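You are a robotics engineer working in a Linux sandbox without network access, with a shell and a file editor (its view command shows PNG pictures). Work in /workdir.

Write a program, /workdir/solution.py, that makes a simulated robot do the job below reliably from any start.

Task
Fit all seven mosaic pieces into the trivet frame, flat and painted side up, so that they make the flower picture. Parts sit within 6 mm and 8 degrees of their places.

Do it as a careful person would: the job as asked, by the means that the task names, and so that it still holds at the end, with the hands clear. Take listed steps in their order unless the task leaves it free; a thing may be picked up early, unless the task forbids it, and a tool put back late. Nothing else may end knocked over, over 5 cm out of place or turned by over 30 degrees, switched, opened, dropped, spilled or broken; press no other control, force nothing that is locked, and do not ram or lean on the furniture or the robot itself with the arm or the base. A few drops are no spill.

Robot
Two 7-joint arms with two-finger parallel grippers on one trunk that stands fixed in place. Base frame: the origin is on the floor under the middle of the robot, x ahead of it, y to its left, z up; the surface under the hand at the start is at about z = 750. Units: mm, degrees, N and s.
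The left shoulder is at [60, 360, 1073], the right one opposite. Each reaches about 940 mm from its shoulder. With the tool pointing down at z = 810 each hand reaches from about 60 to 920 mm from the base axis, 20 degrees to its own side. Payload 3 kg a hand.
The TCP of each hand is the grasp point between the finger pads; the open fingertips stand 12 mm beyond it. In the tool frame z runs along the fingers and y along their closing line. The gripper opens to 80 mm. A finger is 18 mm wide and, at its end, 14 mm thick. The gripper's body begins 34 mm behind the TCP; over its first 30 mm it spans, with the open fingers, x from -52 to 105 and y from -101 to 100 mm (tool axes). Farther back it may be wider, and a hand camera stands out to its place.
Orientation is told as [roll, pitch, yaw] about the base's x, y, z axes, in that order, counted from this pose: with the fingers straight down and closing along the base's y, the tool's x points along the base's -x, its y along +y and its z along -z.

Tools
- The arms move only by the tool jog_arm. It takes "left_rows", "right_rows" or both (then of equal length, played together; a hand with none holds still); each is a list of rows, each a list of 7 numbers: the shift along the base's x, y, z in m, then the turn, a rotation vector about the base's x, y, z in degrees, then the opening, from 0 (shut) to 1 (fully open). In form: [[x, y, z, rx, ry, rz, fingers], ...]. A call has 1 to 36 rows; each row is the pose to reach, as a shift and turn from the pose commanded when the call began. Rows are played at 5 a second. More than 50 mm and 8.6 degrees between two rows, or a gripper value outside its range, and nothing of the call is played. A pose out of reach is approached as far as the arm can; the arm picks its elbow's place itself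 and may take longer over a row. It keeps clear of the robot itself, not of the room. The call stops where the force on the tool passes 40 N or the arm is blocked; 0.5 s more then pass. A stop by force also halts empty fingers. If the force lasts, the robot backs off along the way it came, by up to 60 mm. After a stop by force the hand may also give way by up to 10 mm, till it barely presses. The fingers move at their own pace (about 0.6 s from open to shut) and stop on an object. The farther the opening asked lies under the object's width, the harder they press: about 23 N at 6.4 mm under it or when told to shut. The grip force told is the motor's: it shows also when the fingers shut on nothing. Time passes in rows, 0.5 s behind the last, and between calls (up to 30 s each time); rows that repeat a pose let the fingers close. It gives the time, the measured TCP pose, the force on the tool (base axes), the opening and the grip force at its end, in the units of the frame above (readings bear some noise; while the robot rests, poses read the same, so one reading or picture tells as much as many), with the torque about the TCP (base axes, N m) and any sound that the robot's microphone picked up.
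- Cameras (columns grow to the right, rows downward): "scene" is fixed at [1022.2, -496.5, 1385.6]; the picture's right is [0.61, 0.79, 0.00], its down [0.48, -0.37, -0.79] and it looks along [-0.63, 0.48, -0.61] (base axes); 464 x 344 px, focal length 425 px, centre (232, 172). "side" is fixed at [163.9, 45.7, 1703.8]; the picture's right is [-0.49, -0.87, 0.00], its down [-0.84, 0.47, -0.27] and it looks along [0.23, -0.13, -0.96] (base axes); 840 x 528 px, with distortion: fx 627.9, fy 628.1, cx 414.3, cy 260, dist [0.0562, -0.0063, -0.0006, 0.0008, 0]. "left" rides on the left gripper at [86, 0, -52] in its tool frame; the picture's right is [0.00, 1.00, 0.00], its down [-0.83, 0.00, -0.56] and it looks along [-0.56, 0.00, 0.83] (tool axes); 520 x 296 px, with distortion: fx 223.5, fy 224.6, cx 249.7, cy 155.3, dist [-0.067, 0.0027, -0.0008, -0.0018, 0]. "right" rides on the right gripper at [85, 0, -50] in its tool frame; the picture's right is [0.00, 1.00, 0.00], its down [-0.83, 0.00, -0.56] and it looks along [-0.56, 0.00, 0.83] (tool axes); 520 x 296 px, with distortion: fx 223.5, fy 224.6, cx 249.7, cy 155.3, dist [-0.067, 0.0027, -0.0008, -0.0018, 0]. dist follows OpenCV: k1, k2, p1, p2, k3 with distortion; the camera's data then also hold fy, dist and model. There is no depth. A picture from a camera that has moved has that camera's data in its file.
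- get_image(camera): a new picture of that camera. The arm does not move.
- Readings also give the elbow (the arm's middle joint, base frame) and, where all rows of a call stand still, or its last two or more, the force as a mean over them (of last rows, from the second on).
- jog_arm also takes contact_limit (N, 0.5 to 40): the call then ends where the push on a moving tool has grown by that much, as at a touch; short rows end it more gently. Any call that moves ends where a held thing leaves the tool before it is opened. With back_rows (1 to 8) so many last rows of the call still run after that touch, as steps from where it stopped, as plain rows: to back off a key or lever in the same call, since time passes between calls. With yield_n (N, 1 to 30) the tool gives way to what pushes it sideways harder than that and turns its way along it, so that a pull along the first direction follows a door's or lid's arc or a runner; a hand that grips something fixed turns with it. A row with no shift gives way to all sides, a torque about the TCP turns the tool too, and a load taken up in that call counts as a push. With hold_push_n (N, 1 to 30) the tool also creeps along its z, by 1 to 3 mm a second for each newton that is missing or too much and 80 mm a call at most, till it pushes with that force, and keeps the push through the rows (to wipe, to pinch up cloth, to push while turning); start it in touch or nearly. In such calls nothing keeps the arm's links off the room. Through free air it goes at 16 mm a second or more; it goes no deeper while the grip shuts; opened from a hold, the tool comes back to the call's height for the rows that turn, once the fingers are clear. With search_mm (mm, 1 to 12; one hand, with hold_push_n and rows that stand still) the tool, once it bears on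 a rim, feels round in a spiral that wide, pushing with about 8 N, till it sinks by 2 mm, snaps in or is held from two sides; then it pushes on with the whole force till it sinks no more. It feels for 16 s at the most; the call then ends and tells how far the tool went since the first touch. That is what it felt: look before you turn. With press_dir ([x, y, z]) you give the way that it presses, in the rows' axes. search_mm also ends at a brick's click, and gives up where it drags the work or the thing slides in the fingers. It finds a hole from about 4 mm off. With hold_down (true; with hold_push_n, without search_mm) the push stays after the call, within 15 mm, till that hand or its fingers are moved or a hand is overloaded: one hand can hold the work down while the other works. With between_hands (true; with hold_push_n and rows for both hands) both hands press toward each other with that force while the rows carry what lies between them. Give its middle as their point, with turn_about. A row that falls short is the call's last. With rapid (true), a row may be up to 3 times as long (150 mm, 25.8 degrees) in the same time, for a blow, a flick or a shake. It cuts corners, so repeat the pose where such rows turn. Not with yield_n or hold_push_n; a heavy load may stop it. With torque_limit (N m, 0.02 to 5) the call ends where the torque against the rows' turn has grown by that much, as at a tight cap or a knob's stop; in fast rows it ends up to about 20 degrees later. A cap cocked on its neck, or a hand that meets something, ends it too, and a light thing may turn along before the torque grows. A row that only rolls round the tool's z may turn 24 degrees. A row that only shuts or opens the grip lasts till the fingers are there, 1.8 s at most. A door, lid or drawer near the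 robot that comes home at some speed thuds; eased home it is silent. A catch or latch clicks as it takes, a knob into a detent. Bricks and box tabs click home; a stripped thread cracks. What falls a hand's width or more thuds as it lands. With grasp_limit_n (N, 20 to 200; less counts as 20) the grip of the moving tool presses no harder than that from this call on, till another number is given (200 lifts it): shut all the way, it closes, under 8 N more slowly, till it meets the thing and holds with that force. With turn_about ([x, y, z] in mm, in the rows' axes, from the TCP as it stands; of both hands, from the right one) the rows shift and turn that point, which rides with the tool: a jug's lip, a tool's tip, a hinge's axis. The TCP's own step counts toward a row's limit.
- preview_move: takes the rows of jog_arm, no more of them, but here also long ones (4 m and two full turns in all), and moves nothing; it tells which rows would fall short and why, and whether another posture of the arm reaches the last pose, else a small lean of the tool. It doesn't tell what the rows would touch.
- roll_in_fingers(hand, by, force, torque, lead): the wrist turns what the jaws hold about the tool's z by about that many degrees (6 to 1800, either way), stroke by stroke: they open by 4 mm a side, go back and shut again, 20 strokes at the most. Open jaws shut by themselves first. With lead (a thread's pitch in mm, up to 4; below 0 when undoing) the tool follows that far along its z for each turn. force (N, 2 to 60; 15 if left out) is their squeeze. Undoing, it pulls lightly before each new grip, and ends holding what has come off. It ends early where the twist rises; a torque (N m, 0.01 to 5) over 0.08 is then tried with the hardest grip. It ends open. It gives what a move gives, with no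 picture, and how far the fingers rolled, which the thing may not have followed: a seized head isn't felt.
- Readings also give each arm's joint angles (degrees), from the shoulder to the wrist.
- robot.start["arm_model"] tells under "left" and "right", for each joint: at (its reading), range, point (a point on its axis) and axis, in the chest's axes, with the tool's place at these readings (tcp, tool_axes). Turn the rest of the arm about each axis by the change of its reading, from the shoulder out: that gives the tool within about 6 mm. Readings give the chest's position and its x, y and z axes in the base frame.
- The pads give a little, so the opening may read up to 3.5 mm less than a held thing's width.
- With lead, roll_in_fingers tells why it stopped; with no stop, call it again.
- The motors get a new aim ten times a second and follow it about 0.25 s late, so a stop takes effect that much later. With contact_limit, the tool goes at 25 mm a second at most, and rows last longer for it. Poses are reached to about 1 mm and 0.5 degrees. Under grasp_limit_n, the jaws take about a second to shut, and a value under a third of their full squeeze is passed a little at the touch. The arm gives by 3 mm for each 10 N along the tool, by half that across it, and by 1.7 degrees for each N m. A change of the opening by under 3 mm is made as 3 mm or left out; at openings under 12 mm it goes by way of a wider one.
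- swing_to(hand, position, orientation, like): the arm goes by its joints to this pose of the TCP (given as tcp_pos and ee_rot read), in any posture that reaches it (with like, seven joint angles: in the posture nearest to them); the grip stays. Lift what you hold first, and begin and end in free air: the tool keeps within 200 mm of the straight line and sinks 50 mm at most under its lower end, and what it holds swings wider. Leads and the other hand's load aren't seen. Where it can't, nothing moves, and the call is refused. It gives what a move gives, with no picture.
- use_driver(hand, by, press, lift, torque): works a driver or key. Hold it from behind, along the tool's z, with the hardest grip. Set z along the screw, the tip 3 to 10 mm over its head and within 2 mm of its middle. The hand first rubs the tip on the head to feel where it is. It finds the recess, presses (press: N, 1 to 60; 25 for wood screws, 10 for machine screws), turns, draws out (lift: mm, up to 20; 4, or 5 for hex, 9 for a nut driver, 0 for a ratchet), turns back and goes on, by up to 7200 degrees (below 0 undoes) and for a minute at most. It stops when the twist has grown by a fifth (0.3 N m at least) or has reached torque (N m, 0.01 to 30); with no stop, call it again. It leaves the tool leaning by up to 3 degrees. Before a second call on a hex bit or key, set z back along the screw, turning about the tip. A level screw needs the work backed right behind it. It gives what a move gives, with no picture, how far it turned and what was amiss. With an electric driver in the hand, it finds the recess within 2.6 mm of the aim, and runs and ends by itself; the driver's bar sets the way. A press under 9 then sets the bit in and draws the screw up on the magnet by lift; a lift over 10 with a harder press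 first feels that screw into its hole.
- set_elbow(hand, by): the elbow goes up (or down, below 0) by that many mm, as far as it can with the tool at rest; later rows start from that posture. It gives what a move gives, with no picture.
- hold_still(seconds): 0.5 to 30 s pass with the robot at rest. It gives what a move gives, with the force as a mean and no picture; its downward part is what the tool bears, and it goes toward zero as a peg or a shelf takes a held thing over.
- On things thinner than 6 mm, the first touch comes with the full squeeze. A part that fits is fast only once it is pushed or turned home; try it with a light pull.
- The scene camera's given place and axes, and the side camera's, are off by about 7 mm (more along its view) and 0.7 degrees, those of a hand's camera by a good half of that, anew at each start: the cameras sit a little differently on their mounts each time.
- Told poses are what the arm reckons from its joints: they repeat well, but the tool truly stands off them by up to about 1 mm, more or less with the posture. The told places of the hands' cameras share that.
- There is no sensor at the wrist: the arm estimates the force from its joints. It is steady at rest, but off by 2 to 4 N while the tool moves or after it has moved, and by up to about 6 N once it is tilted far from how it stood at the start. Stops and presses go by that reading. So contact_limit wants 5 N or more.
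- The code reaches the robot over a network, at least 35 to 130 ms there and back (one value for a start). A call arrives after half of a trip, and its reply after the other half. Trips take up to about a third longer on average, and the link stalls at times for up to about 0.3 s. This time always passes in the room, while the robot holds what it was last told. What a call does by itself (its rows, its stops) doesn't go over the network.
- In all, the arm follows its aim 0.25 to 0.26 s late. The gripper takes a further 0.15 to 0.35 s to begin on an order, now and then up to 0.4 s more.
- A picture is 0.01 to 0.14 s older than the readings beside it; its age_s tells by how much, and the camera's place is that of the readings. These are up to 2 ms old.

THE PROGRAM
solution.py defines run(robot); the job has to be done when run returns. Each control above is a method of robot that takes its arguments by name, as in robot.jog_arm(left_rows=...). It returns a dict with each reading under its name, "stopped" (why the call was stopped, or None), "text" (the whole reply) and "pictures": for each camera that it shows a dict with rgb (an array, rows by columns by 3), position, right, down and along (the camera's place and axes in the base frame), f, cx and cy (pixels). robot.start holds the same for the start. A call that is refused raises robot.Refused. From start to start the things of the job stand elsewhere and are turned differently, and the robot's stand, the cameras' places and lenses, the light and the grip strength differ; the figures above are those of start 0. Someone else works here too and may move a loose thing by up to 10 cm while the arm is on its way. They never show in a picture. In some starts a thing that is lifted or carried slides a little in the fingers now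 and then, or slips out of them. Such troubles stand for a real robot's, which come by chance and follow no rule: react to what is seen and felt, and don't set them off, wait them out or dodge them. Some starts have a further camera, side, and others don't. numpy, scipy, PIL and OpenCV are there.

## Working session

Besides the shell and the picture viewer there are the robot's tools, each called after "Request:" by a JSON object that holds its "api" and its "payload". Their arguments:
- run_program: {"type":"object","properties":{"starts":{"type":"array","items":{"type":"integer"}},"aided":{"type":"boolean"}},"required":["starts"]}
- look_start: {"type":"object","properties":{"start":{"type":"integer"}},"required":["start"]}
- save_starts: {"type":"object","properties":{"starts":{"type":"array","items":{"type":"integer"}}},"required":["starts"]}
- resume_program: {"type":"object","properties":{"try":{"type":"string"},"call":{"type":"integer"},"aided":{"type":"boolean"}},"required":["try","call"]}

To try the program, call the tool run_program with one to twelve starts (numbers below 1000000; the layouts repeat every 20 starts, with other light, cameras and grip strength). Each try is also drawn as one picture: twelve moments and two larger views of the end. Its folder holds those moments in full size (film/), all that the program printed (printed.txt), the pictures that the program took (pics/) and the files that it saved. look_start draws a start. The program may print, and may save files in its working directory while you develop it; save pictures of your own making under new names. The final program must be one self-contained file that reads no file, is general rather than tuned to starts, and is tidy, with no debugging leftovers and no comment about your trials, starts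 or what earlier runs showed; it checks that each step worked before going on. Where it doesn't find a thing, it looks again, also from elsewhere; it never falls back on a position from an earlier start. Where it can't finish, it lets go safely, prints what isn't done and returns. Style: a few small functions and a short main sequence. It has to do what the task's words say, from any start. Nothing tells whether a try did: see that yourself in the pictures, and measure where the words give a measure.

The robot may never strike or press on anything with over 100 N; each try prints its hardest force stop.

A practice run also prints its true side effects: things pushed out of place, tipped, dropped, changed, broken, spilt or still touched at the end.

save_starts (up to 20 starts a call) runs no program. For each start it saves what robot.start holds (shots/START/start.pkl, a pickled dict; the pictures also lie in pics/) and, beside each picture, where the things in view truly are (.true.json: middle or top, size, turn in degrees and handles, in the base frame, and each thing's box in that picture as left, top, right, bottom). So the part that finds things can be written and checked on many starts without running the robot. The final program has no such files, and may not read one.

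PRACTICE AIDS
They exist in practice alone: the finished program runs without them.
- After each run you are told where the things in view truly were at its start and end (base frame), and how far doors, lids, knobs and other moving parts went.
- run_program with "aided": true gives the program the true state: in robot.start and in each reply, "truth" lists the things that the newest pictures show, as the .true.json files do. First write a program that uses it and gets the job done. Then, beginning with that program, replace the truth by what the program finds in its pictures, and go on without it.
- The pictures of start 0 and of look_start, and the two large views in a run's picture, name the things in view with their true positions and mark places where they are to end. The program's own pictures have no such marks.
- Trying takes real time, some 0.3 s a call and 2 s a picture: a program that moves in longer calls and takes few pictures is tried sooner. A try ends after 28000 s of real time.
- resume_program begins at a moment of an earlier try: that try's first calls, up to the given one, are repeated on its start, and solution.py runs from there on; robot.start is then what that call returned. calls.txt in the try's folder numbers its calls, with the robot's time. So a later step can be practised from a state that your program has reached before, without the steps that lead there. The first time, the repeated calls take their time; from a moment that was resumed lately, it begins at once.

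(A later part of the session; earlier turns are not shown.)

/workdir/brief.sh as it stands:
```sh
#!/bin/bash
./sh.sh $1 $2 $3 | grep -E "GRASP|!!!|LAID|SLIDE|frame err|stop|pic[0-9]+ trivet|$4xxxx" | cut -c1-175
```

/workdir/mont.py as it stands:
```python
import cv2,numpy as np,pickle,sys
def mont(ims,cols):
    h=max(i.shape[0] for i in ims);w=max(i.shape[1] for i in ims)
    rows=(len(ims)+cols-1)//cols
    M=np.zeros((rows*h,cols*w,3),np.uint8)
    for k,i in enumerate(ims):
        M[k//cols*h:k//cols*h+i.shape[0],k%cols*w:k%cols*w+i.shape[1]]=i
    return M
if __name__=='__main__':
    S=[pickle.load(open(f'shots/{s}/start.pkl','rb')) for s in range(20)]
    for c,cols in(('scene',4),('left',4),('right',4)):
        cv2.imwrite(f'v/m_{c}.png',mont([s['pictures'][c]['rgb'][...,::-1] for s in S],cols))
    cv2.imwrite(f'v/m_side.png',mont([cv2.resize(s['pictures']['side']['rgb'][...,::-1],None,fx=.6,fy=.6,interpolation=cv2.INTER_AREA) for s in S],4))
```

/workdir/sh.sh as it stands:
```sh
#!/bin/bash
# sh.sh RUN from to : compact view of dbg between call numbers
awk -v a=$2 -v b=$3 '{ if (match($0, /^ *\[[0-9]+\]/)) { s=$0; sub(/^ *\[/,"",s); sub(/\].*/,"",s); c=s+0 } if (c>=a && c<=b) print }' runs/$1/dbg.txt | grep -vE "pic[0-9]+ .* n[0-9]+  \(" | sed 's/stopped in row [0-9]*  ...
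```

```bash
cd /workdir && ./sh.sh 021_start109 98 226 | cut -c1-150; ./brief.sh 021_start101 0 626 | grep -vE "^    pic|enclose" | cut -c1-150 | head -90
```

```text
[98] t=191.6 GRASP side petals right cost 6.9 w 44.1 grip (-4.9,0.0,6.5 yaw -90.0 tilt 0.0) to place
    pic28 side petals   0.62/0.79 n217 [ 0.3  0.1  0.4  0.1  0.2 -1. ] (613.8,94.9,762.4 yaw 167.3 tilt 0.2)
    pic29 side petals   0.99/0.97 n348 [-0.3  0.6 -0.1 -0.4  0.8 -0.7] (613.1,95.4,761.9 yaw 167.7 tilt 0.9)
    [104] ease [ 0.4 -0.2  0.3  0.  -0.1 -0. ] F [0.2, 1.7, 0.8] w 52.0
    width 43.4 25.9 yaw 78
    pic30 side petals   0.90/0.72 n298 [ 0.8  0.6  0.4  0.3  0.7 -0.3] (815.3,-136.0,790.3 yaw -74.9 tilt 0.9)
    follow [-0.6  0.4  0.1]
    entry [-0.8  0.3 -0. ] gap 0.7 2.6
    entry [-2.  -1.3 -0. ] gap 2.3 0.9
    [110] ease [ 0.4  0.2 -0.   0.  -0.1  0.2] F [0.9, 1.9, -1.4] w 43.4
    [111] ease [ 0.2  0.5  0.1  0.  -0.1  0.2] F [1.1, 1.1, -2.9] w 43.4
    [112] ease [ 0.2  0.3  0.3  0.  -0.1  0.2] F [1.0, 1.4, -1.4] w 43.4
    [113] ease [ 0.   0.1 -0.6 -0.   0.   0.1] F [-1.1, 1.2, 0.1] w 43.4
    [114] ease [-0.4 -0.   0.9 -0.   0.   0.1] F [-0.6, 0.9, 1.2] w 43.4
[116] EXAMINE side petals
    pic31 side petals   0.95/0.88 n335 [ 0.   3.3  0.4  0.3 -0.8 -1.4] (816.0,-133.8,770.6 yaw -76.1 tilt 0.9)
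    -> (816.0,-133.8,770.6 yaw -76.1 tilt 0.9) seated [ 1.6  2.2  0.6  0.3 -0.8 -1.3]
    pic32 trivet frame  1.00/0.99 n686 [ 1.4 -1.2 -0.6 -0.1  0.1  0.1] (778.1,-97.3,761.4 yaw -74.6 tilt 0.2)
    pic32 side petals   0.96/0.90 n337 [ 0.  -0.7 -0.2 -0.  -0.   0. ] (816.0,-134.5,769.8 yaw -76.0 tilt 0.0)
    pic32 three dots    1.00/0.99 n347 [ 0.2  0.2  0.1 -0.   0.   0. ] (750.9,-148.5,770.1 yaw -74.9 tilt 0.1)
    pic32 two dots      1.00/1.00 n341 [-0.  -0.1 -0.5 -0.   0.   0. ] (804.4,-45.3,769.5 yaw -74.7 tilt 0.0)
    enclose [0. 0.] frame err [ 1.1 -0.3 -0.6]
    LAID three[ 0.4 -0.3 -0.3] two d[-0.5  0.9 -0.1] strays ['side petals']
[120] t=225.0 GRASP side petals right cost 7.8 w 44.1 grip (-4.9,0.0,6.5 yaw 90.0 tilt 0.0) to place
    pic33 side petals   0.97/0.93 n341 [-0.4  0.7  0.9 -0.2  0.2  0. ] (815.6,-133.8,770.7 yaw -76.0 tilt 0.3)
    [125] ease [-0.2 -0.1 -0.1  0.2 -0.1 -0.1] F [1.4, 0.2, -1.2] w 52.0
    width 43.4 25.8 yaw 14
    pic34 side petals   0.98/0.95 n323 [ 0.9  0.1 -0.5  0.4 -0.3  0.1] (817.0,-136.6,789.4 yaw -74.3 tilt 0.2)
    follow [0.1 0.9 0.2]
    entry [-0.7  0.4 -0. ] gap 0.6 2.5
    entry [-2.  -1.2 -0. ] gap 2.2 0.8
    [131] ease [ 0.1 -0.1  0.3  0.2 -0.1  0.1] F [0.3, -0.2, 0.5] w 43.4
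    [132] ease [-0.6 -0.  -0.2 -0.2 -0.1 -0. ] F [0.0, -0.8, -0.7] w 43.4
    [133] ease [-0.6 -0.  -0.  -0.2 -0.1 -0. ] F [0.6, 0.3, -0.8] w 43.4
    [134] ease [-0.1  0.4  0.2 -0.1  0.  -0.1] F [-1.9, 2.1, 0.4] w 43.4
    [135] ease [ 0.   0.4  2.2 -0.2 -0.2 -0.1] F [-3.6, 0.9, 3.3] w 43.4
[137] EXAMINE side petals
    pic35 side petals   0.97/0.93 n342 [-0.9 -0.1 -1.4  0.   0.2  0.1] (817.2,-136.9,770.1 yaw -74.4 tilt 0.2)
    -> (817.2,-136.9,770.1 yaw -74.4 tilt 0.2) seated [ 1.1 -0.9  0.1 -0.2  0.1  0. ]
    pic36 trivet frame  1.00/0.99 n687 [-0.1 -1.  -0.2 -0.1  0.2 -0.1] (778.0,-97.4,761.8 yaw -74.5 tilt 0.2)
    pic36 side petals   0.97/0.93 n343 [-0.1 -0.5 -0.2 -0.   0.  -0. ] (817.1,-137.4,769.8 yaw -74.4 tilt 0.0)
    pic36 three dots    0.99/0.98 n346 [ 0.   0.   0.  -0.   0.   0.3] (751.0,-148.6,770.0 yaw -74.5 tilt 0.0)
    pic36 two dots      1.00/1.00 n341 [ 0.   0.  -0.3  0.   0.   0. ] (804.3,-45.4,769.7 yaw -74.6 tilt 0.0)
    enclose [0.1 0. ] frame err [ 1.1 -0.4 -0.5]
    LAID side [0.6 1.  0.1] three[ 0.4 -0.4 -0. ] two d[-0.5  0.9 -0.1] strays []
[142] t=257.9 GRASP leaves right cost 1.1 w 43.9 grip (4.6,0.0,6.5 yaw 90.0 tilt 0.0) to place
    pic37 leaves        0.98/0.97 n290 [-2.7  0.2  0.9  1.2 -0.5 -1. ] (651.8,-95.0,762.9 yaw -141.9 tilt 1.3)
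    [147] ease [ 0.6 -0.3  0.1  0.2 -0.1  0.2] F [-1.2, 0.4, 0.2] w 52.0
    width 43.0 25.7 yaw -52
    pic38 leaves        0.87/0.72 n236 [ 1.4  0.9 -0.7 -0.5 -0.8 -0.4] (746.7,-55.6,789.2 yaw -75.1 tilt 1.0)
    follow [ 0.6 -0.1  0.2]
    entry [ 0.8 -0.2 -0.1] gap 0.8 2.7
    entry [ 2.   1.3 -0. ] gap 2.3 1.1
    [153] ease [ 0.4  0.2 -0.4 -0.  -0.  -0.2] F [-0.2, 1.1, 0.8] w 43.0
    [154] ease [ 0.   0.1 -0.1 -0.  -0.  -0.2] F [-0.3, 0.2, 1.4] w 43.0
    [155] ease [ 0.1  0.3  0.3  0.  -0.1  0.3] F [0.7, 1.9, -0.4] w 43.0
    [156] ease [-0.4  0.   0.  -0.1 -0.1  0.3] F [1.4, 1.5, 0.9] w 43.0
    [157] ease [-0.3  0.   0.9 -0.  -0.   0.3] F [0.1, 2.2, 2.4] w 43.0
[159] EXAMINE leaves
    pic39 leaves        0.94/0.91 n279 [-1.4 -0.2  1.9  0.8  1.6 -0.4] (741.8,-55.8,772.1 yaw -74.5 tilt 1.8)
    -> (741.8,-55.8,772.1 yaw -74.5 tilt 1.8) NOT SEATED [-3.7  0.9  2.1  0.8  1.6 -0.1]
    pic40 trivet frame  0.98/0.96 n1025 [-2.1  0.7 -0.2 -0.1  0.2  0.2] (776.6,-96.8,761.8 yaw -74.2 tilt 0.2)
    pic40 side petals   0.95/0.89 n336 [-0.   0.1 -0.2 -0.   0.  -0. ] (815.8,-136.5,769.8 yaw -74.1 tilt 0.0)
    pic40 three dots    0.99/0.99 n347 [ 0.1  0.   0.1 -0.   0.   0. ] (749.9,-148.2,770.1 yaw -74.1 tilt 0.0)
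    pic40 two dots      1.00/1.00 n341 [ 0.  -0.1 -0.1 -0.   0.   0. ] (802.5,-44.7,769.9 yaw -74.2 tilt 0.0)
    enclose [0. 0.] frame err [ 0.6  0.2 -0.2]
    LAID side [0.5 1.  0.1] three[ 0.4 -0.3  0. ] two d[-0.4  0.9 -0. ] strays ['leaves']
[164] t=293.5 GRASP leaves right cost 0.4 w 43.9 grip (4.6,0.0,6.5 yaw 90.0 tilt 0.0) to place
    pic41 leaves        0.99/0.98 n292 [ 1.3 -0.6 -1.9 -0.1 -1.2  0.1] (743.0,-56.5,770.3 yaw -74.4 tilt 0.8)
    [168] ease [-0.1 -0.3 -0.2 -0.2  0.1 -0.2] F [0.3, 0.0, -0.3] w 52.0
    width 43.0 26.2 yaw 16
    pic42 leaves        0.89/0.75 n240 [ 0.6 -0.2 -0.3 -0.6 -0.3  0.1] (743.4,-56.6,789.4 yaw -74.1 tilt 0.4)
    follow [ 0.3 -0.1  0.1]
    entry [ 0.8 -0.2 -0.1] gap 0.8 2.7
    entry [ 2.   1.3 -0. ] gap 2.3 1.1
    [174] ease [ 0.1 -0.3 -0.1  0.1 -0.  -0. ] F [0.5, 3.0, -0.2] w 43.0
    [175] ease [ 0.4  0.1 -0.4  0.1 -0.  -0.1] F [0.7, 1.6, -1.1] w 43.0
    [176] ease [-0.1 -0.2 -0.1  0.1 -0.  -0.1] F [1.0, 0.7, -1.7] w 43.0
    [177] ease [ 0.4  0.1  0.1 -0.  -0.  -0. ] F [2.2, -0.4, -0.2] w 43.0
    [178] ease [ 0.5  0.1  1.   0.   0.1 -0. ] F [1.6, -0.8, 1.4] w 43.0
[180] EXAMINE leaves
    pic43 leaves        0.72/0.70 n196 [  9.7  -4.2 -17.4  31.5  10.6  -1.4] (751.7,-59.4,752.9 yaw -75.5 tilt 33.3)
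    pic44 leaves        1.00/1.00 n295 [ 0.4 -2.2 -0.4  0.3  0.  -0.7] (742.3,-57.4,769.9 yaw -74.7 tilt 0.4)
    -> (742.3,-57.4,769.9 yaw -74.7 tilt 0.4) seated [-1.1 -1.  -0.1  0.4  0.1 -0.7]
    pic45 trivet frame  0.98/0.96 n1025 [-1.2  0.6 -0.2 -0.   0.2 -0. ] (775.7,-96.3,761.8 yaw -74.0 tilt 0.2)
    pic45 leaves        0.98/0.97 n291 [ 0.1 -0.3  0.2  0.   0.  -0.1] (742.4,-57.7,770.2 yaw -74.8 tilt 0.0)
    pic45 side petals   0.96/0.91 n339 [-0.1  0.  -0.2 -0.   0.   0. ] (814.9,-135.9,769.8 yaw -73.9 tilt 0.0)
    pic45 three dots    0.99/0.99 n347 [ 0.1  0.   0.  -0.   0.   0.1] (749.2,-147.7,770.0 yaw -73.9 tilt 0.0)
    pic45 two dots      1.00/1.00 n341 [ 0.  -0.1 -0.2 -0.   0.   0.1] (801.4,-44.3,769.8 yaw -74.0 tilt 0.0)
    enclose [0. 0.] frame err [ 0.7 -0.3 -0. ]
    LAID side [0.5 0.9 0.1] three[ 0.4 -0.3  0.1] two d[-0.4  0.9  0. ] strays ['leaves']
[186] t=331.7 GRASP leaves right cost 0.4 w 43.9 grip (4.6,0.0,6.5 yaw 90.0 tilt 0.0) to place
    pic46 leaves        0.99/0.97 n292 [-0.3  0.1  0.3  0.5  0.5  0.3] (742.1,-57.7,770.5 yaw -74.5 tilt 0.8)
    [190] ease [ 0.3 -0.1 -0.1  0.   0.  -0. ] F [0.1, 0.9, 1.3] w 52.0
    width 43.0 26.2 yaw 16
    pic47 leaves        0.89/0.75 n240 [ 0.6 -0.1 -0.5 -0.1 -0.4 -0.1] (742.7,-55.8,789.8 yaw -74.1 tilt 0.2)
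    follow [ 0.2 -0.2  0.2]
    entry [ 0.8 -0.2 -0.1] gap 0.8 2.8
    entry [ 2.   1.3 -0. ] gap 2.3 1.1
    [196] ease [ 0.1  0.1 -0.1  0.  -0.2  0.3] F [-0.6, 1.4, -1.1] w 43.0
    [197] ease [ 0.3  0.  -0.4  0.  -0.2  0.2] F [0.0, 2.0, -1.2] w 43.0
    [198] ease [ 0.2 -0.3  0.2  0.  -0.2  0.2] F [-1.5, 1.7, -1.5] w 43.0
    [199] ease [-0.2 -0.6 -0.1  0.  -0.2  0.2] F [0.1, 1.0, -2.0] w 43.0
    [200] ease [-0.  -0.4  1.1  0.1 -0.  -0. ] F [0.8, 1.4, 1.0] w 43.0
[202] EXAMINE leaves
    pic48 leaves        0.92/0.87 n273 [-1.3 -0.2  1.6  0.7  1.7  0.1] (739.0,-55.6,771.9 yaw -73.7 tilt 1.8)
    -> (739.0,-55.6,771.9 yaw -73.7 tilt 1.8) NOT SEATED [-3.3  0.5  1.9  0.8  1.7  0.1]
    pic49 trivet frame  0.99/0.98 n1030 [-1.8  0.6  0.1 -0.   0.1  0.2] (774.1,-95.9,762.1 yaw -73.6 tilt 0.1)
    pic49 side petals   0.97/0.93 n340 [ 0.  0. -0. -0.  0.  0.] (813.6,-135.1,770.0 yaw -73.4 tilt 0.0)
    pic49 three dots    1.00/0.99 n348 [ 0.  -0.   0.3 -0.   0.  -0.1] (747.9,-147.5,770.3 yaw -73.6 tilt 0.0)
    pic49 two dots      1.00/1.00 n341 [-0.  -0.2  0.3  0.1  0.1 -0. ] (799.4,-43.9,770.3 yaw -73.6 tilt 0.1)
    enclose [0. 0.] frame err [ 0.1  0.1 -0.6]
    LAID side [0.5 0.9 0.2] three[ 0.4 -0.2  0. ] two d[-0.2  0.8  0. ] strays ['leaves']
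[206] t=361.2 GRASP leaves right cost 0.4 w 43.9 grip (4.6,0.0,6.5 yaw 90.0 tilt 0.0) to place
    pic50 leaves        0.99/0.99 n294 [ 0.9 -0.1 -1.4 -0.1 -1.2  0.2] (739.8,-55.7,770.6 yaw -73.5 tilt 0.8)
    [210] ease [-0.1 -0.2  0.4 -0.  -0.1  0.1] F [-1.2, 0.4, 0.7] w 52.0
    width 43.0 26.0 yaw 17
    pic51 leaves        0.89/0.75 n241 [ 0.8  0.1 -0.3 -0.5 -0.3 -0. ] (741.2,-55.3,789.6 yaw -73.6 tilt 0.5)
    follow [ 0.7 -0.3  0.2]
    entry [ 0.8 -0.2 -0.1] gap 0.8 2.7
    entry [ 2.   1.3 -0. ] gap 2.3 1.1
    [216] ease [-0.1 -0.3 -0.2 -0.1  0.  -0.1] F [-0.6, 1.0, 1.1] w 43.0
    [217] ease [ 0.2  0.2 -0.2  0.   0.  -0.2] F [-1.0, 1.8, 0.5] w 43.0
    [218] ease [-0.1 -0.3  0.6 -0.1  0.  -0.2] F [0.5, 1.2, 0.8] w 43.0
    [219] ease [ 0.3 -0.6  0.3 -0.1  0.  -0.2] F [1.5, 0.2, -0.2] w 43.0
    [220] ease [ 0.2 -0.1  1.1 -0.1  0.  -0.1] F [1.7, -1.2, 1.4] w 43.0
[222] EXAMINE leaves
    pic52 leaves        0.89/0.85 n263 [-1.8  0.2  1.6  0.9  1.5 -0.1] (737.2,-54.9,771.9 yaw -73.5 tilt 1.7)
    -> (737.2,-54.9,771.9 yaw -73.5 tilt 1.7) NOT SEATED [-3.6  1.2  1.9  0.8  1.5 -0.2]
    pic53 trivet frame  0.99/0.97 n1028 [-2.3  0.9  0.   0.1  0.1 -0. ] (772.4,-95.3,762.0 yaw -73.4 tilt 0.2)
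    pic53 side petals   0.98/0.95 n344 [ 0.  -0.  -0.2 -0.   0.  -0. ] (812.1,-134.4,769.8 yaw -73.2 tilt 0.1)
    pic53 three dots    0.99/0.99 n346 [ 0.  -0.   0.1 -0.   0.   0.1] (746.6,-147.0,770.1 yaw -73.3 tilt 0.0)
    pic53 two dots      1.00/0.99 n340 [ 0.  -0.1  0.1  0.1  0.1  0. ] (797.6,-43.2,770.1 yaw -73.3 tilt 0.1)
    enclose [0. 0.] frame err [ 0.4 -0.3 -0.4]
    LAID side [0.5 0.9 0.1] three[ 0.5 -0.2  0.1] two d[-0.1  0.8  0. ] strays ['leaves']
[226] t=389.1 GRASP leaves right cost 0.4 w 43.9 grip (4.6,0.0,6.5 yaw 90.0 tilt 0.0) to place
    pic54 leaves        0.99/0.98 n293 [ 0.7 -0.4 -1.6 -0.1 -0.9  0.2] (737.9,-55.2,770.3 yaw -73.3 tilt 0.9)
    [7] stop: touch [ 0.2 -0.4  7.8 -0.   0.1  0.1] [-1.3, -0.5, 0.0] w 0.0
    [23] stop: touch [ 0.2 -0.   6.8  0.   0.1  0. ] [-0.5, 1.5, 0.5] w 0.0
    LAID strays []
[44] t=99.6 GRASP two dots left cost 3.4 w 63.3 grip (-2.6,2.2,6.5 yaw -130.0 tilt 0.0) to place
    [60] stop: touch [-0.3  0.3  1.3 -0.3  0.1  0.3] [-1.7, 0.1, 0.5] w 62.3
    LAID two d[-0.7  0.8  0.3] strays []
[66] t=133.5 GRASP three dots left cost 1.9 w 60.2 grip (3.6,-3.6,6.5 yaw 44.9 tilt 0.0) to place
    LAID three[ 1.  -0.6  0.1] two d[-0.5  0.7  0.3] strays []
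[87] t=167.1 GRASP side petals left cost 19.6 w 44.1 grip (-4.9,0.0,6.5 yaw -90.0 tilt 0.0) to (642.8,109.1,762.0 yaw 90.0 tilt 0.0)
    [95] stop: the held thing left the tool; the commanded pose is now the [ -4.3   8.8   0.1  -0.2   0.  -13.7] [-2.1, -0.4, -0.4] w 1.5
!!! The left hand didn't get there: the held thing left the tool; the commanded pose is now the measured one.
    LAID three[ 1.  -0.7 -0. ] two d[-0.7  0.7  0.3] strays []
[109] t=216.8 GRASP side petals right cost 12.2 w 44.1 grip (-4.9,0.0,6.5 yaw 90.0 tilt 0.0) to place
    [116] stop: the held thing left the tool; the commanded pose is now the [ 0.3 -0.5  0.5  0.  -0.   0.4] [-0.7, 1.9, -0.3] w 14.4
!!! The right hand didn't get there: the held thing left the tool; the commanded pose is now the measured one.
    LAID three[ 1.  -0.7 -0. ] two d[-0.7  0.7  0.3] strays []
[131] t=268.1 GRASP side petals right cost 23.6 w 44.1 grip (-4.9,0.0,6.5 yaw -90.0 tilt 0.0) to place
    LAID side [ 0.6  1.  -0.1] three[ 0.9 -0.6  0.2] two d[-0.7  0.7  0.3] strays []
[152] t=298.7 GRASP leaves right cost 2.1 w 43.9 grip (4.6,0.0,6.5 yaw 90.0 tilt 0.0) to place
    [158] stop: the held thing left the tool; the commanded pose is now the [ 0.7  0.3  0.1 -0.1  0.   0.1] [0.0, 1.2, -1.0] w 33.1
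!!! The right hand didn't get there: the held thing left the tool; the commanded pose is now the measured one.
    LAID strays ['two dots', 'side petals', 'three dots']
[174] t=343.5 GRASP two dots left cost 15.8 w 63.3 grip (-2.6,2.2,6.5 yaw 50.0 tilt 0.0) to (682.8,129.1,762.0 yaw -150.0 tilt 0.0)
    LAID side [ 0.3  0.8 -0.3] three[ 0.5 -0.8  0. ] strays []
[193] t=374.8 GRASP two dots left cost 1.5 w 63.3 grip (-2.6,2.2,6.5 yaw 50.0 tilt 0.0) to place
    [207] stop: touch [ 0.1 -0.1  1.4 -0.1  0.2  0.1] [-1.9, 0.2, 0.5] w 62.3
    LAID two d[-1.   0.9  0.1] side [ 0.3  0.8 -0.4] three[ 0.5 -0.8  0. ] strays []
[213] t=401.7 GRASP leaves right cost 10.6 w 43.9 grip (4.6,0.0,6.5 yaw -90.0 tilt 0.0) to place
    [222] stop: the held thing left the tool; the commanded pose is now the [ -0.5 -43.9   0.3  -0.5  -0.3 -27. ] [-1.8, 1.9, 0.2] w 5.3
!!! The right hand didn't get there: the held thing left the tool; the commanded pose is now the measured one.
    LAID strays ['two dots', 'leaves', 'side petals', 'three dots']
[240] t=460.3 GRASP two dots left cost 18.3 w 55.8 grip (0.0,-0.7,6.5 yaw 0.0 tilt 0.0) to (682.8,129.1,762.0 yaw 30.0 tilt 0.0)
    [250] stop: touch [ 0.4 -0.1  1.7 -0.1  0.1 -0.1] [-1.3, -0.2, 1.3] w 54.7
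    LAID side [ 0.5  0.9 -0.2] three[ 0.7 -0.5  0. ] strays ['leaves']
[262] t=497.5 GRASP leaves left cost 20.0 w 54.9 grip (-1.0,9.2,6.5 yaw 46.6 tilt 0.0) to (602.8,-10.9,762.0 yaw -150.0 tilt 0.0)
    [272] stop: touch [-0.1 -0.4  1.6 -0.1  0.  -0.2] [-2.0, 0.9, -0.5] w 54.0
    LAID side [ 0.6  1.  -0.2] three[ 0.8 -0.6  0. ] strays []
[277] t=521.2 GRASP two dots left cost 3.5 w 63.3 grip (-2.6,2.2,6.5 yaw -130.0 tilt 0.0) to place
    LAID two d[ 0.2  0.7 -0.4] side [ 0.5  1.  -0.3] three[ 0.8 -0.5 -0.1] strays []
[297] t=547.8 GRASP leaves left cost 0.4 w 43.9 grip (4.6,0.0,6.5 yaw 90.0 tilt 0.0) to place
    LAID leave[-0.3 -0.6 -0.5] two d[ 0.4  0.6 -0.4] side [ 0.4  0.8 -0.3] three[ 0.8 -0.5  0.1] strays []
[317] t=576.1 GRASP top petals left cost 8.0 w 41.8 grip (0.0,-3.1,6.5 yaw 0.0 tilt 0.0) to place
    [327] stop: touch [ 0.7 -0.1  7.   0.   0.  -0.1] [-2.1, 0.8, 1.1] w 39.9
!!! INJECT top petals [ 0. -0.] 0
!!! injected drop
    LAID leave[-0.8 -0.9 -0.3] strays ['top petals', 'side petals', 'three dots', 'two dots']
[349] t=632.0 GRASP top petals left cost 30.5 w 41.7 grip (-0.2,-1.8,6.5 yaw -7.1 tilt 0.0) to (682.8,129.1,762.0 yaw 0.0 tilt 0.0)
    [360] stop: touch [ 0.1  0.5  1.7 -0.3 -0.1 -0. ] [-0.8, 0.7, 0.7] w 40.7
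    LAID side [3.4 1.1 0.2] strays ['leaves', 'two dots', 'three dots']
[379] t=688.2 GRASP leaves left cost 14.8 w 43.9 grip (4.6,0.0,6.5 yaw -90.0 tilt 0.0) to (602.8,-30.9,762.0 yaw 30.0 tilt 0.0)
    [388] stop: the held thing left the tool; the commanded pose is now the  [ 31.4  24.7   0.6   0.2  -0.1 -36.6] [-0.8, 0.1, 0.9] w 12.2
!!! The left hand didn't get there: the held thing left the tool; the commanded pose is now the measured one.
    LAID side [ 0.5  0.7 -0.2] strays ['leaves', 'three dots', 'two dots', 'top petals']
[418] t=766.8 GRASP leaves left cost 19.6 w 54.9 grip (-1.0,9.2,6.5 yaw 46.6 tilt 0.0) to (602.8,-10.9,762.0 yaw -150.0 tilt 0.0)
    [427] stop: touch [ 0.4 -0.4  1.7  0.  -0.1  0. ] [-1.3, 0.6, 1.1] w 54.0
    LAID two d[-0.2  0.3 -0.3] three[ 0.3 -0.7  0.1] side [ 0.1  0.4 -0.2] strays []
[438] t=794.2 GRASP leaves left cost 0.4 w 43.9 grip (4.6,0.0,6.5 yaw 90.0 tilt 0.0) to place
    LAID two d[-0.2  0.4 -0.3] three[ 0.4 -0.7  0.2] side [-0.   0.4 -0.1] strays ['leaves']
[458] t=821.6 GRASP leaves left cost 0.4 w 43.9 grip (4.6,0.0,6.5 yaw 90.0 tilt 0.0) to place
    LAID leave[-0.8 -0.9 -0.3] two d[-0.1  0.3 -0.3] three[ 0.4 -0.7  0.1] side [-0.   0.3 -0.1] strays []
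[478] t=844.4 GRASP top petals left cost 8.0 w 41.8 grip (0.0,-3.1,6.5 yaw 0.0 tilt 0.0) to place
    LAID top p[ 0.1  0.4 -0.2] leave[-0.7 -0.8 -0.3] two d[-0.2  0.2  0. ] three[ 0.4 -0.7  0.1] side [ 0.   0.3 -0.1] strays []
[498] t=871.5 GRASP stem right cost 9.0 w 43.0 grip (0.5,1.4,6.5 yaw 161.3 tilt 0.0) to place
    [510] stop: touch [ 0.1  0.1  1.4  0.   0.2 -0.1] [1.6, 1.0, 0.4] w 41.8
    [512] stop: touch [ 0.5  0.2  1.9  0.   0.2 -0.1] [0.6, 2.4, 0.1] w 41.8
!!! INJECT stem [ 0.4 -0.4] -1
!!! injected drop
    LAID top p[ 0.2  1.1 -0.3] three[ 0.9 -1.6 -0.1] strays ['stem', 'two dots', 'side petals', 'leaves']
[534] t=934.5 GRASP stem left cost 22.2 w 41.9 grip (2.0,4.6,6.5 yaw 0.0 tilt 0.0) to (602.8,-30.9,762.0 yaw 0.0 tilt 0.0)
    [544] stop: touch [-0.2  0.   1.1 -0.3 -0.   0.2] [-0.9, 2.5, 0.2] w 40.7
    LAID leave[-0.7 -0.4 -0.4] two d[ 0.   0.7 -0.2] side [ 0.3  0.5 -0.3] top p[ 0.2  0.9 -0.2] three[ 0.4 -0.5 -0. ] strays []
[555] t=969.2 GRASP stem left cost 8.3 w 43.0 grip (0.5,1.4,6.5 yaw -18.7 tilt 0.0) to place
    LAID stem[ 0.  -0.4 -0.5] leave[-0.7 -0.4 -0.4] two d[ 0.1  0.7 -0.2] side [ 0.2  0.5 -0.2] top p[ 0.2  0.8 -0.2] three[ 0.4 -0.4  0. ] strays []
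[575] t=997.4 GRASP flower centre right cost 28.4 w 54.6 grip (0.1,-2.2,8.0 yaw 118.3 tilt 0.0) to place
!!! INJECT flower centre [-10.3 -22.8] 3
!!! injected drop
    LAID stem[ 0.1 -0.4 -0.4] leave[-0.7 -0.4 -0.3] two d[ 0.   0.7 -0.3] side [ 0.2  0.5 -0.2] top p[ 0.2  0.8 -0.3] three[ 0.4 -0.5 -0.1] strays ['f
[604] t=1055.3 GRASP flower centre left cost 28.7 w 57.6 grip (-0.9,0.9,8.0 yaw 45.4 tilt 0.0) to place
    LAID flowe[-0.1  0.4 -0. ] stem[ 0.1 -0.4 -0.4] leave[-0.7 -0.4 -0.4] two d[ 0.   0.8 -0.2] side [ 0.2  0.6 -0.2] top p[ 0.3  0.8 -0.4] three[ 0.6
!!! The mosaic is complete.
!!! real 1105 cpu 153 pictures 164
```

```bash
cd /workdir && ./sh.sh 021_start101 158 193 | cut -c1-150; ./sh.sh 021_start101 332 349 | cut -c1-150; python lg.py 021_start109 39 44
```

```text
    [158] stop: the held thing left the tool; the commanded pose is now the [ 0.7  0.3  0.1 -0.1  0.   0.1] [0.0, 1.2, -1.0] w 33.1
!!! The right hand didn't get there: the held thing left the tool; the commanded pose is now the measured one.
[172] SURVEY 
    trivet frame (727.5,5.0,762.0 yaw -64.3 tilt 0.0) 
    top petals (782.0,278.5,762.0 yaw -25.4 tilt 0.0) 
    stem (615.0,-189.0,762.0 yaw 140.4 tilt 0.0) 
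    leaves (684.8,-307.2,762.0 yaw 83.8 tilt 0.0) 
    flower centre (588.0,-300.3,762.0 yaw -23.6 tilt 0.0) ['side petals', 'three dots', 'two dots']
    pic46 trivet frame  0.99/0.98 n1034 [ 1.8  2.   3.   0.1 -0.4  0.4] (729.2,6.9,765.0 yaw -64.0 tilt 0.4)
    pic46 side petals   0.95/0.88 n335 [ 0.8 -0.6  1.8 -0.1 -0.4  0. ] (775.7,-25.8,771.8 yaw -64.0 tilt 0.4)
    pic46 three dots    0.99/0.97 n345 [ 0.  -0.8  1.7 -0.2 -0.  -0.2] (712.0,-49.7,771.7 yaw -63.9 tilt 0.2)
    pic46 two dots      0.99/0.99 n339 [ 0.3  0.3  2.3  0.2 -0.3  0.1] (745.5,63.2,772.3 yaw -63.6 tilt 0.4)
    enclose [0. 0.] frame err [1.2 0.9 0. ]
    LAID strays ['two dots', 'side petals', 'three dots']
[174] t=343.5 GRASP two dots left cost 15.8 w 63.3 grip (-2.6,2.2,6.5 yaw 50.0 tilt 0.0) to (682.8,129.1,762.0 yaw -150.0 tilt 0.0)
    pic47 two dots      0.99/0.99 n339 [-0.7 -2.  -2.2  0.   0.2 -0.4] (744.8,61.1,770.1 yaw -63.9 tilt 0.2)
    [179] ease [ 0.3 -0.2 -0.1  0.1 -0.2 -0.2] F [-2.3, 0.2, -0.5] w 71.8
    width 62.3 35.1 yaw -14
    pic48 two dots      0.97/0.99 n317 [ 0.   0.1  0.5 -0.2  0.  -0.1] (682.9,129.3,792.8 yaw -150.0 tilt 0.2)
    [184] ease [-0.1  0.3  1.7 -0.3 -0.1 -0.1] F [-2.0, 0.0, 2.1] w 62.3
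    pic49 two dots      1.00/1.00 n341 [ 3.3 -0.9 -0.3  0.1 -0.2  0.7] (686.0,128.5,762.5 yaw -149.4 tilt 0.3)
[187] EXAMINE side petals
    pic50 side petals   0.98/0.95 n345 [-2.  -0.3 -1.6  0.5  0.8 -0.4] (773.7,-26.1,770.2 yaw -64.5 tilt 0.6)
    -> (773.7,-26.1,770.2 yaw -64.5 tilt 0.6) seated [-0.1 -0.9  0.2  0.4  0.4 -0.5]
[189] EXAMINE three dots
    pic51 three dots    1.00/0.99 n348 [-1.  -0.6 -1.5  0.1  0.3 -0.4] (711.0,-50.3,770.2 yaw -64.3 tilt 0.3)
    -> (711.0,-50.3,770.2 yaw -64.3 tilt 0.3) seated [-1.2 -2.5  0.2 -0.1  0.3 -0.4]
    pic52 trivet frame  1.00/1.00 n203 [-0.5 -1.3  0.3 -0.1  0.  -0.3] (728.7,5.6,762.3 yaw -64.3 tilt 0.1)
    pic52 side petals   0.99/0.98 n349 [ 0.2 -0.5  0.1 -0.  -0.  -0.1] (773.9,-26.6,770.1 yaw -64.5 tilt 0.0)
    pic52 three dots    0.99/0.99 n347 [-0.1  0.4  0.2 -0.1  0.   0.1] (710.9,-49.9,770.2 yaw -64.2 tilt 0.1)
    enclose [0. 0.] frame err [ 0.7 -0.4 -0.3]
    LAID side [ 0.3  0.8 -0.3] three[ 0.5 -0.8  0. ] strays []
[193] t=374.8 GRASP two dots left cost 1.5 w 63.3 grip (-2.6,2.2,6.5 yaw 50.0 tilt 0.0) to place
    pic53 two dots      1.00/1.00 n341 [-0.1  0.1  0.  -0.1  0.1 -0.1] (685.9,128.6,762.5 yaw -149.5 tilt 0.3)
[344] SURVEY 
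    trivet frame (726.6,6.5,762.0 yaw -64.2 tilt 0.0) 
    top petals (776.1,23.3,774.8 yaw -65.2 tilt 1.8) 
    stem (618.5,-187.7,762.0 yaw 140.3 tilt 0.0) 
    flower centre (590.8,-299.3,762.0 yaw -23.6 tilt 0.0) ['leaves', 'two dots', 'side petals', 'three dots']
[344] EXAMINE top petals
    pic89 top petals    0.99/0.97 n302 [-0.2 -1.1 -1.3  0.6  0.8  1.1] (775.8,22.2,773.5 yaw -64.0 tilt 0.7)
    -> (775.8,22.2,773.5 yaw -64.0 tilt 0.7) NOT SEATED [ 2.6  2.7  3.5 -0.5 -0.5  0.2]
    pic90 trivet frame  0.99/0.98 n1324 [1.6 2.1 3.3 0.2 0.1 0.3] (728.2,8.6,765.3 yaw -63.9 tilt 0.2)
    pic90 leaves        0.97/0.95 n288 [-0.7  0.7  1.5  0.1  0.2  0.2] (686.8,43.4,771.5 yaw -64.2 tilt 0.2)
    pic90 two dots      0.99/0.99 n339 [-0.   0.9  1.8  0.2 -0.1 -0.1] (744.5,64.4,771.8 yaw -64.3 tilt 0.3)
    pic90 side petals   0.97/0.93 n342 [ 0.4 -0.3  1.8 -0.  -0.2  0.3] (774.1,-23.7,771.8 yaw -63.9 tilt 0.2)
    pic90 three dots    0.97/0.92 n338 [-0.3 -0.5  1.8 -0.1  0.2 -0.1] (710.8,-47.6,771.8 yaw -63.9 tilt 0.2)
    enclose [-0.2  0.5] frame err [-0.   1.1  0.1]
    LAID leave[-0.8 -0.9 -0.3] strays ['top petals', 'side petals', 'three dots', 'two dots']
[349] t=632.0 GRASP top petals left cost 30.5 w 41.7 grip (-0.2,-1.8,6.5 yaw -7.1 tilt 0.0) to (682.8,129.1,762.0 yaw 0.0 tilt 0.0)
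    pic91 top petals    0.96/0.90 n293 [-1.3 -1.7 -3.   0.6 -0.1 -0.2] (774.5,20.5,770.6 yaw -64.2 tilt 0.7)
```

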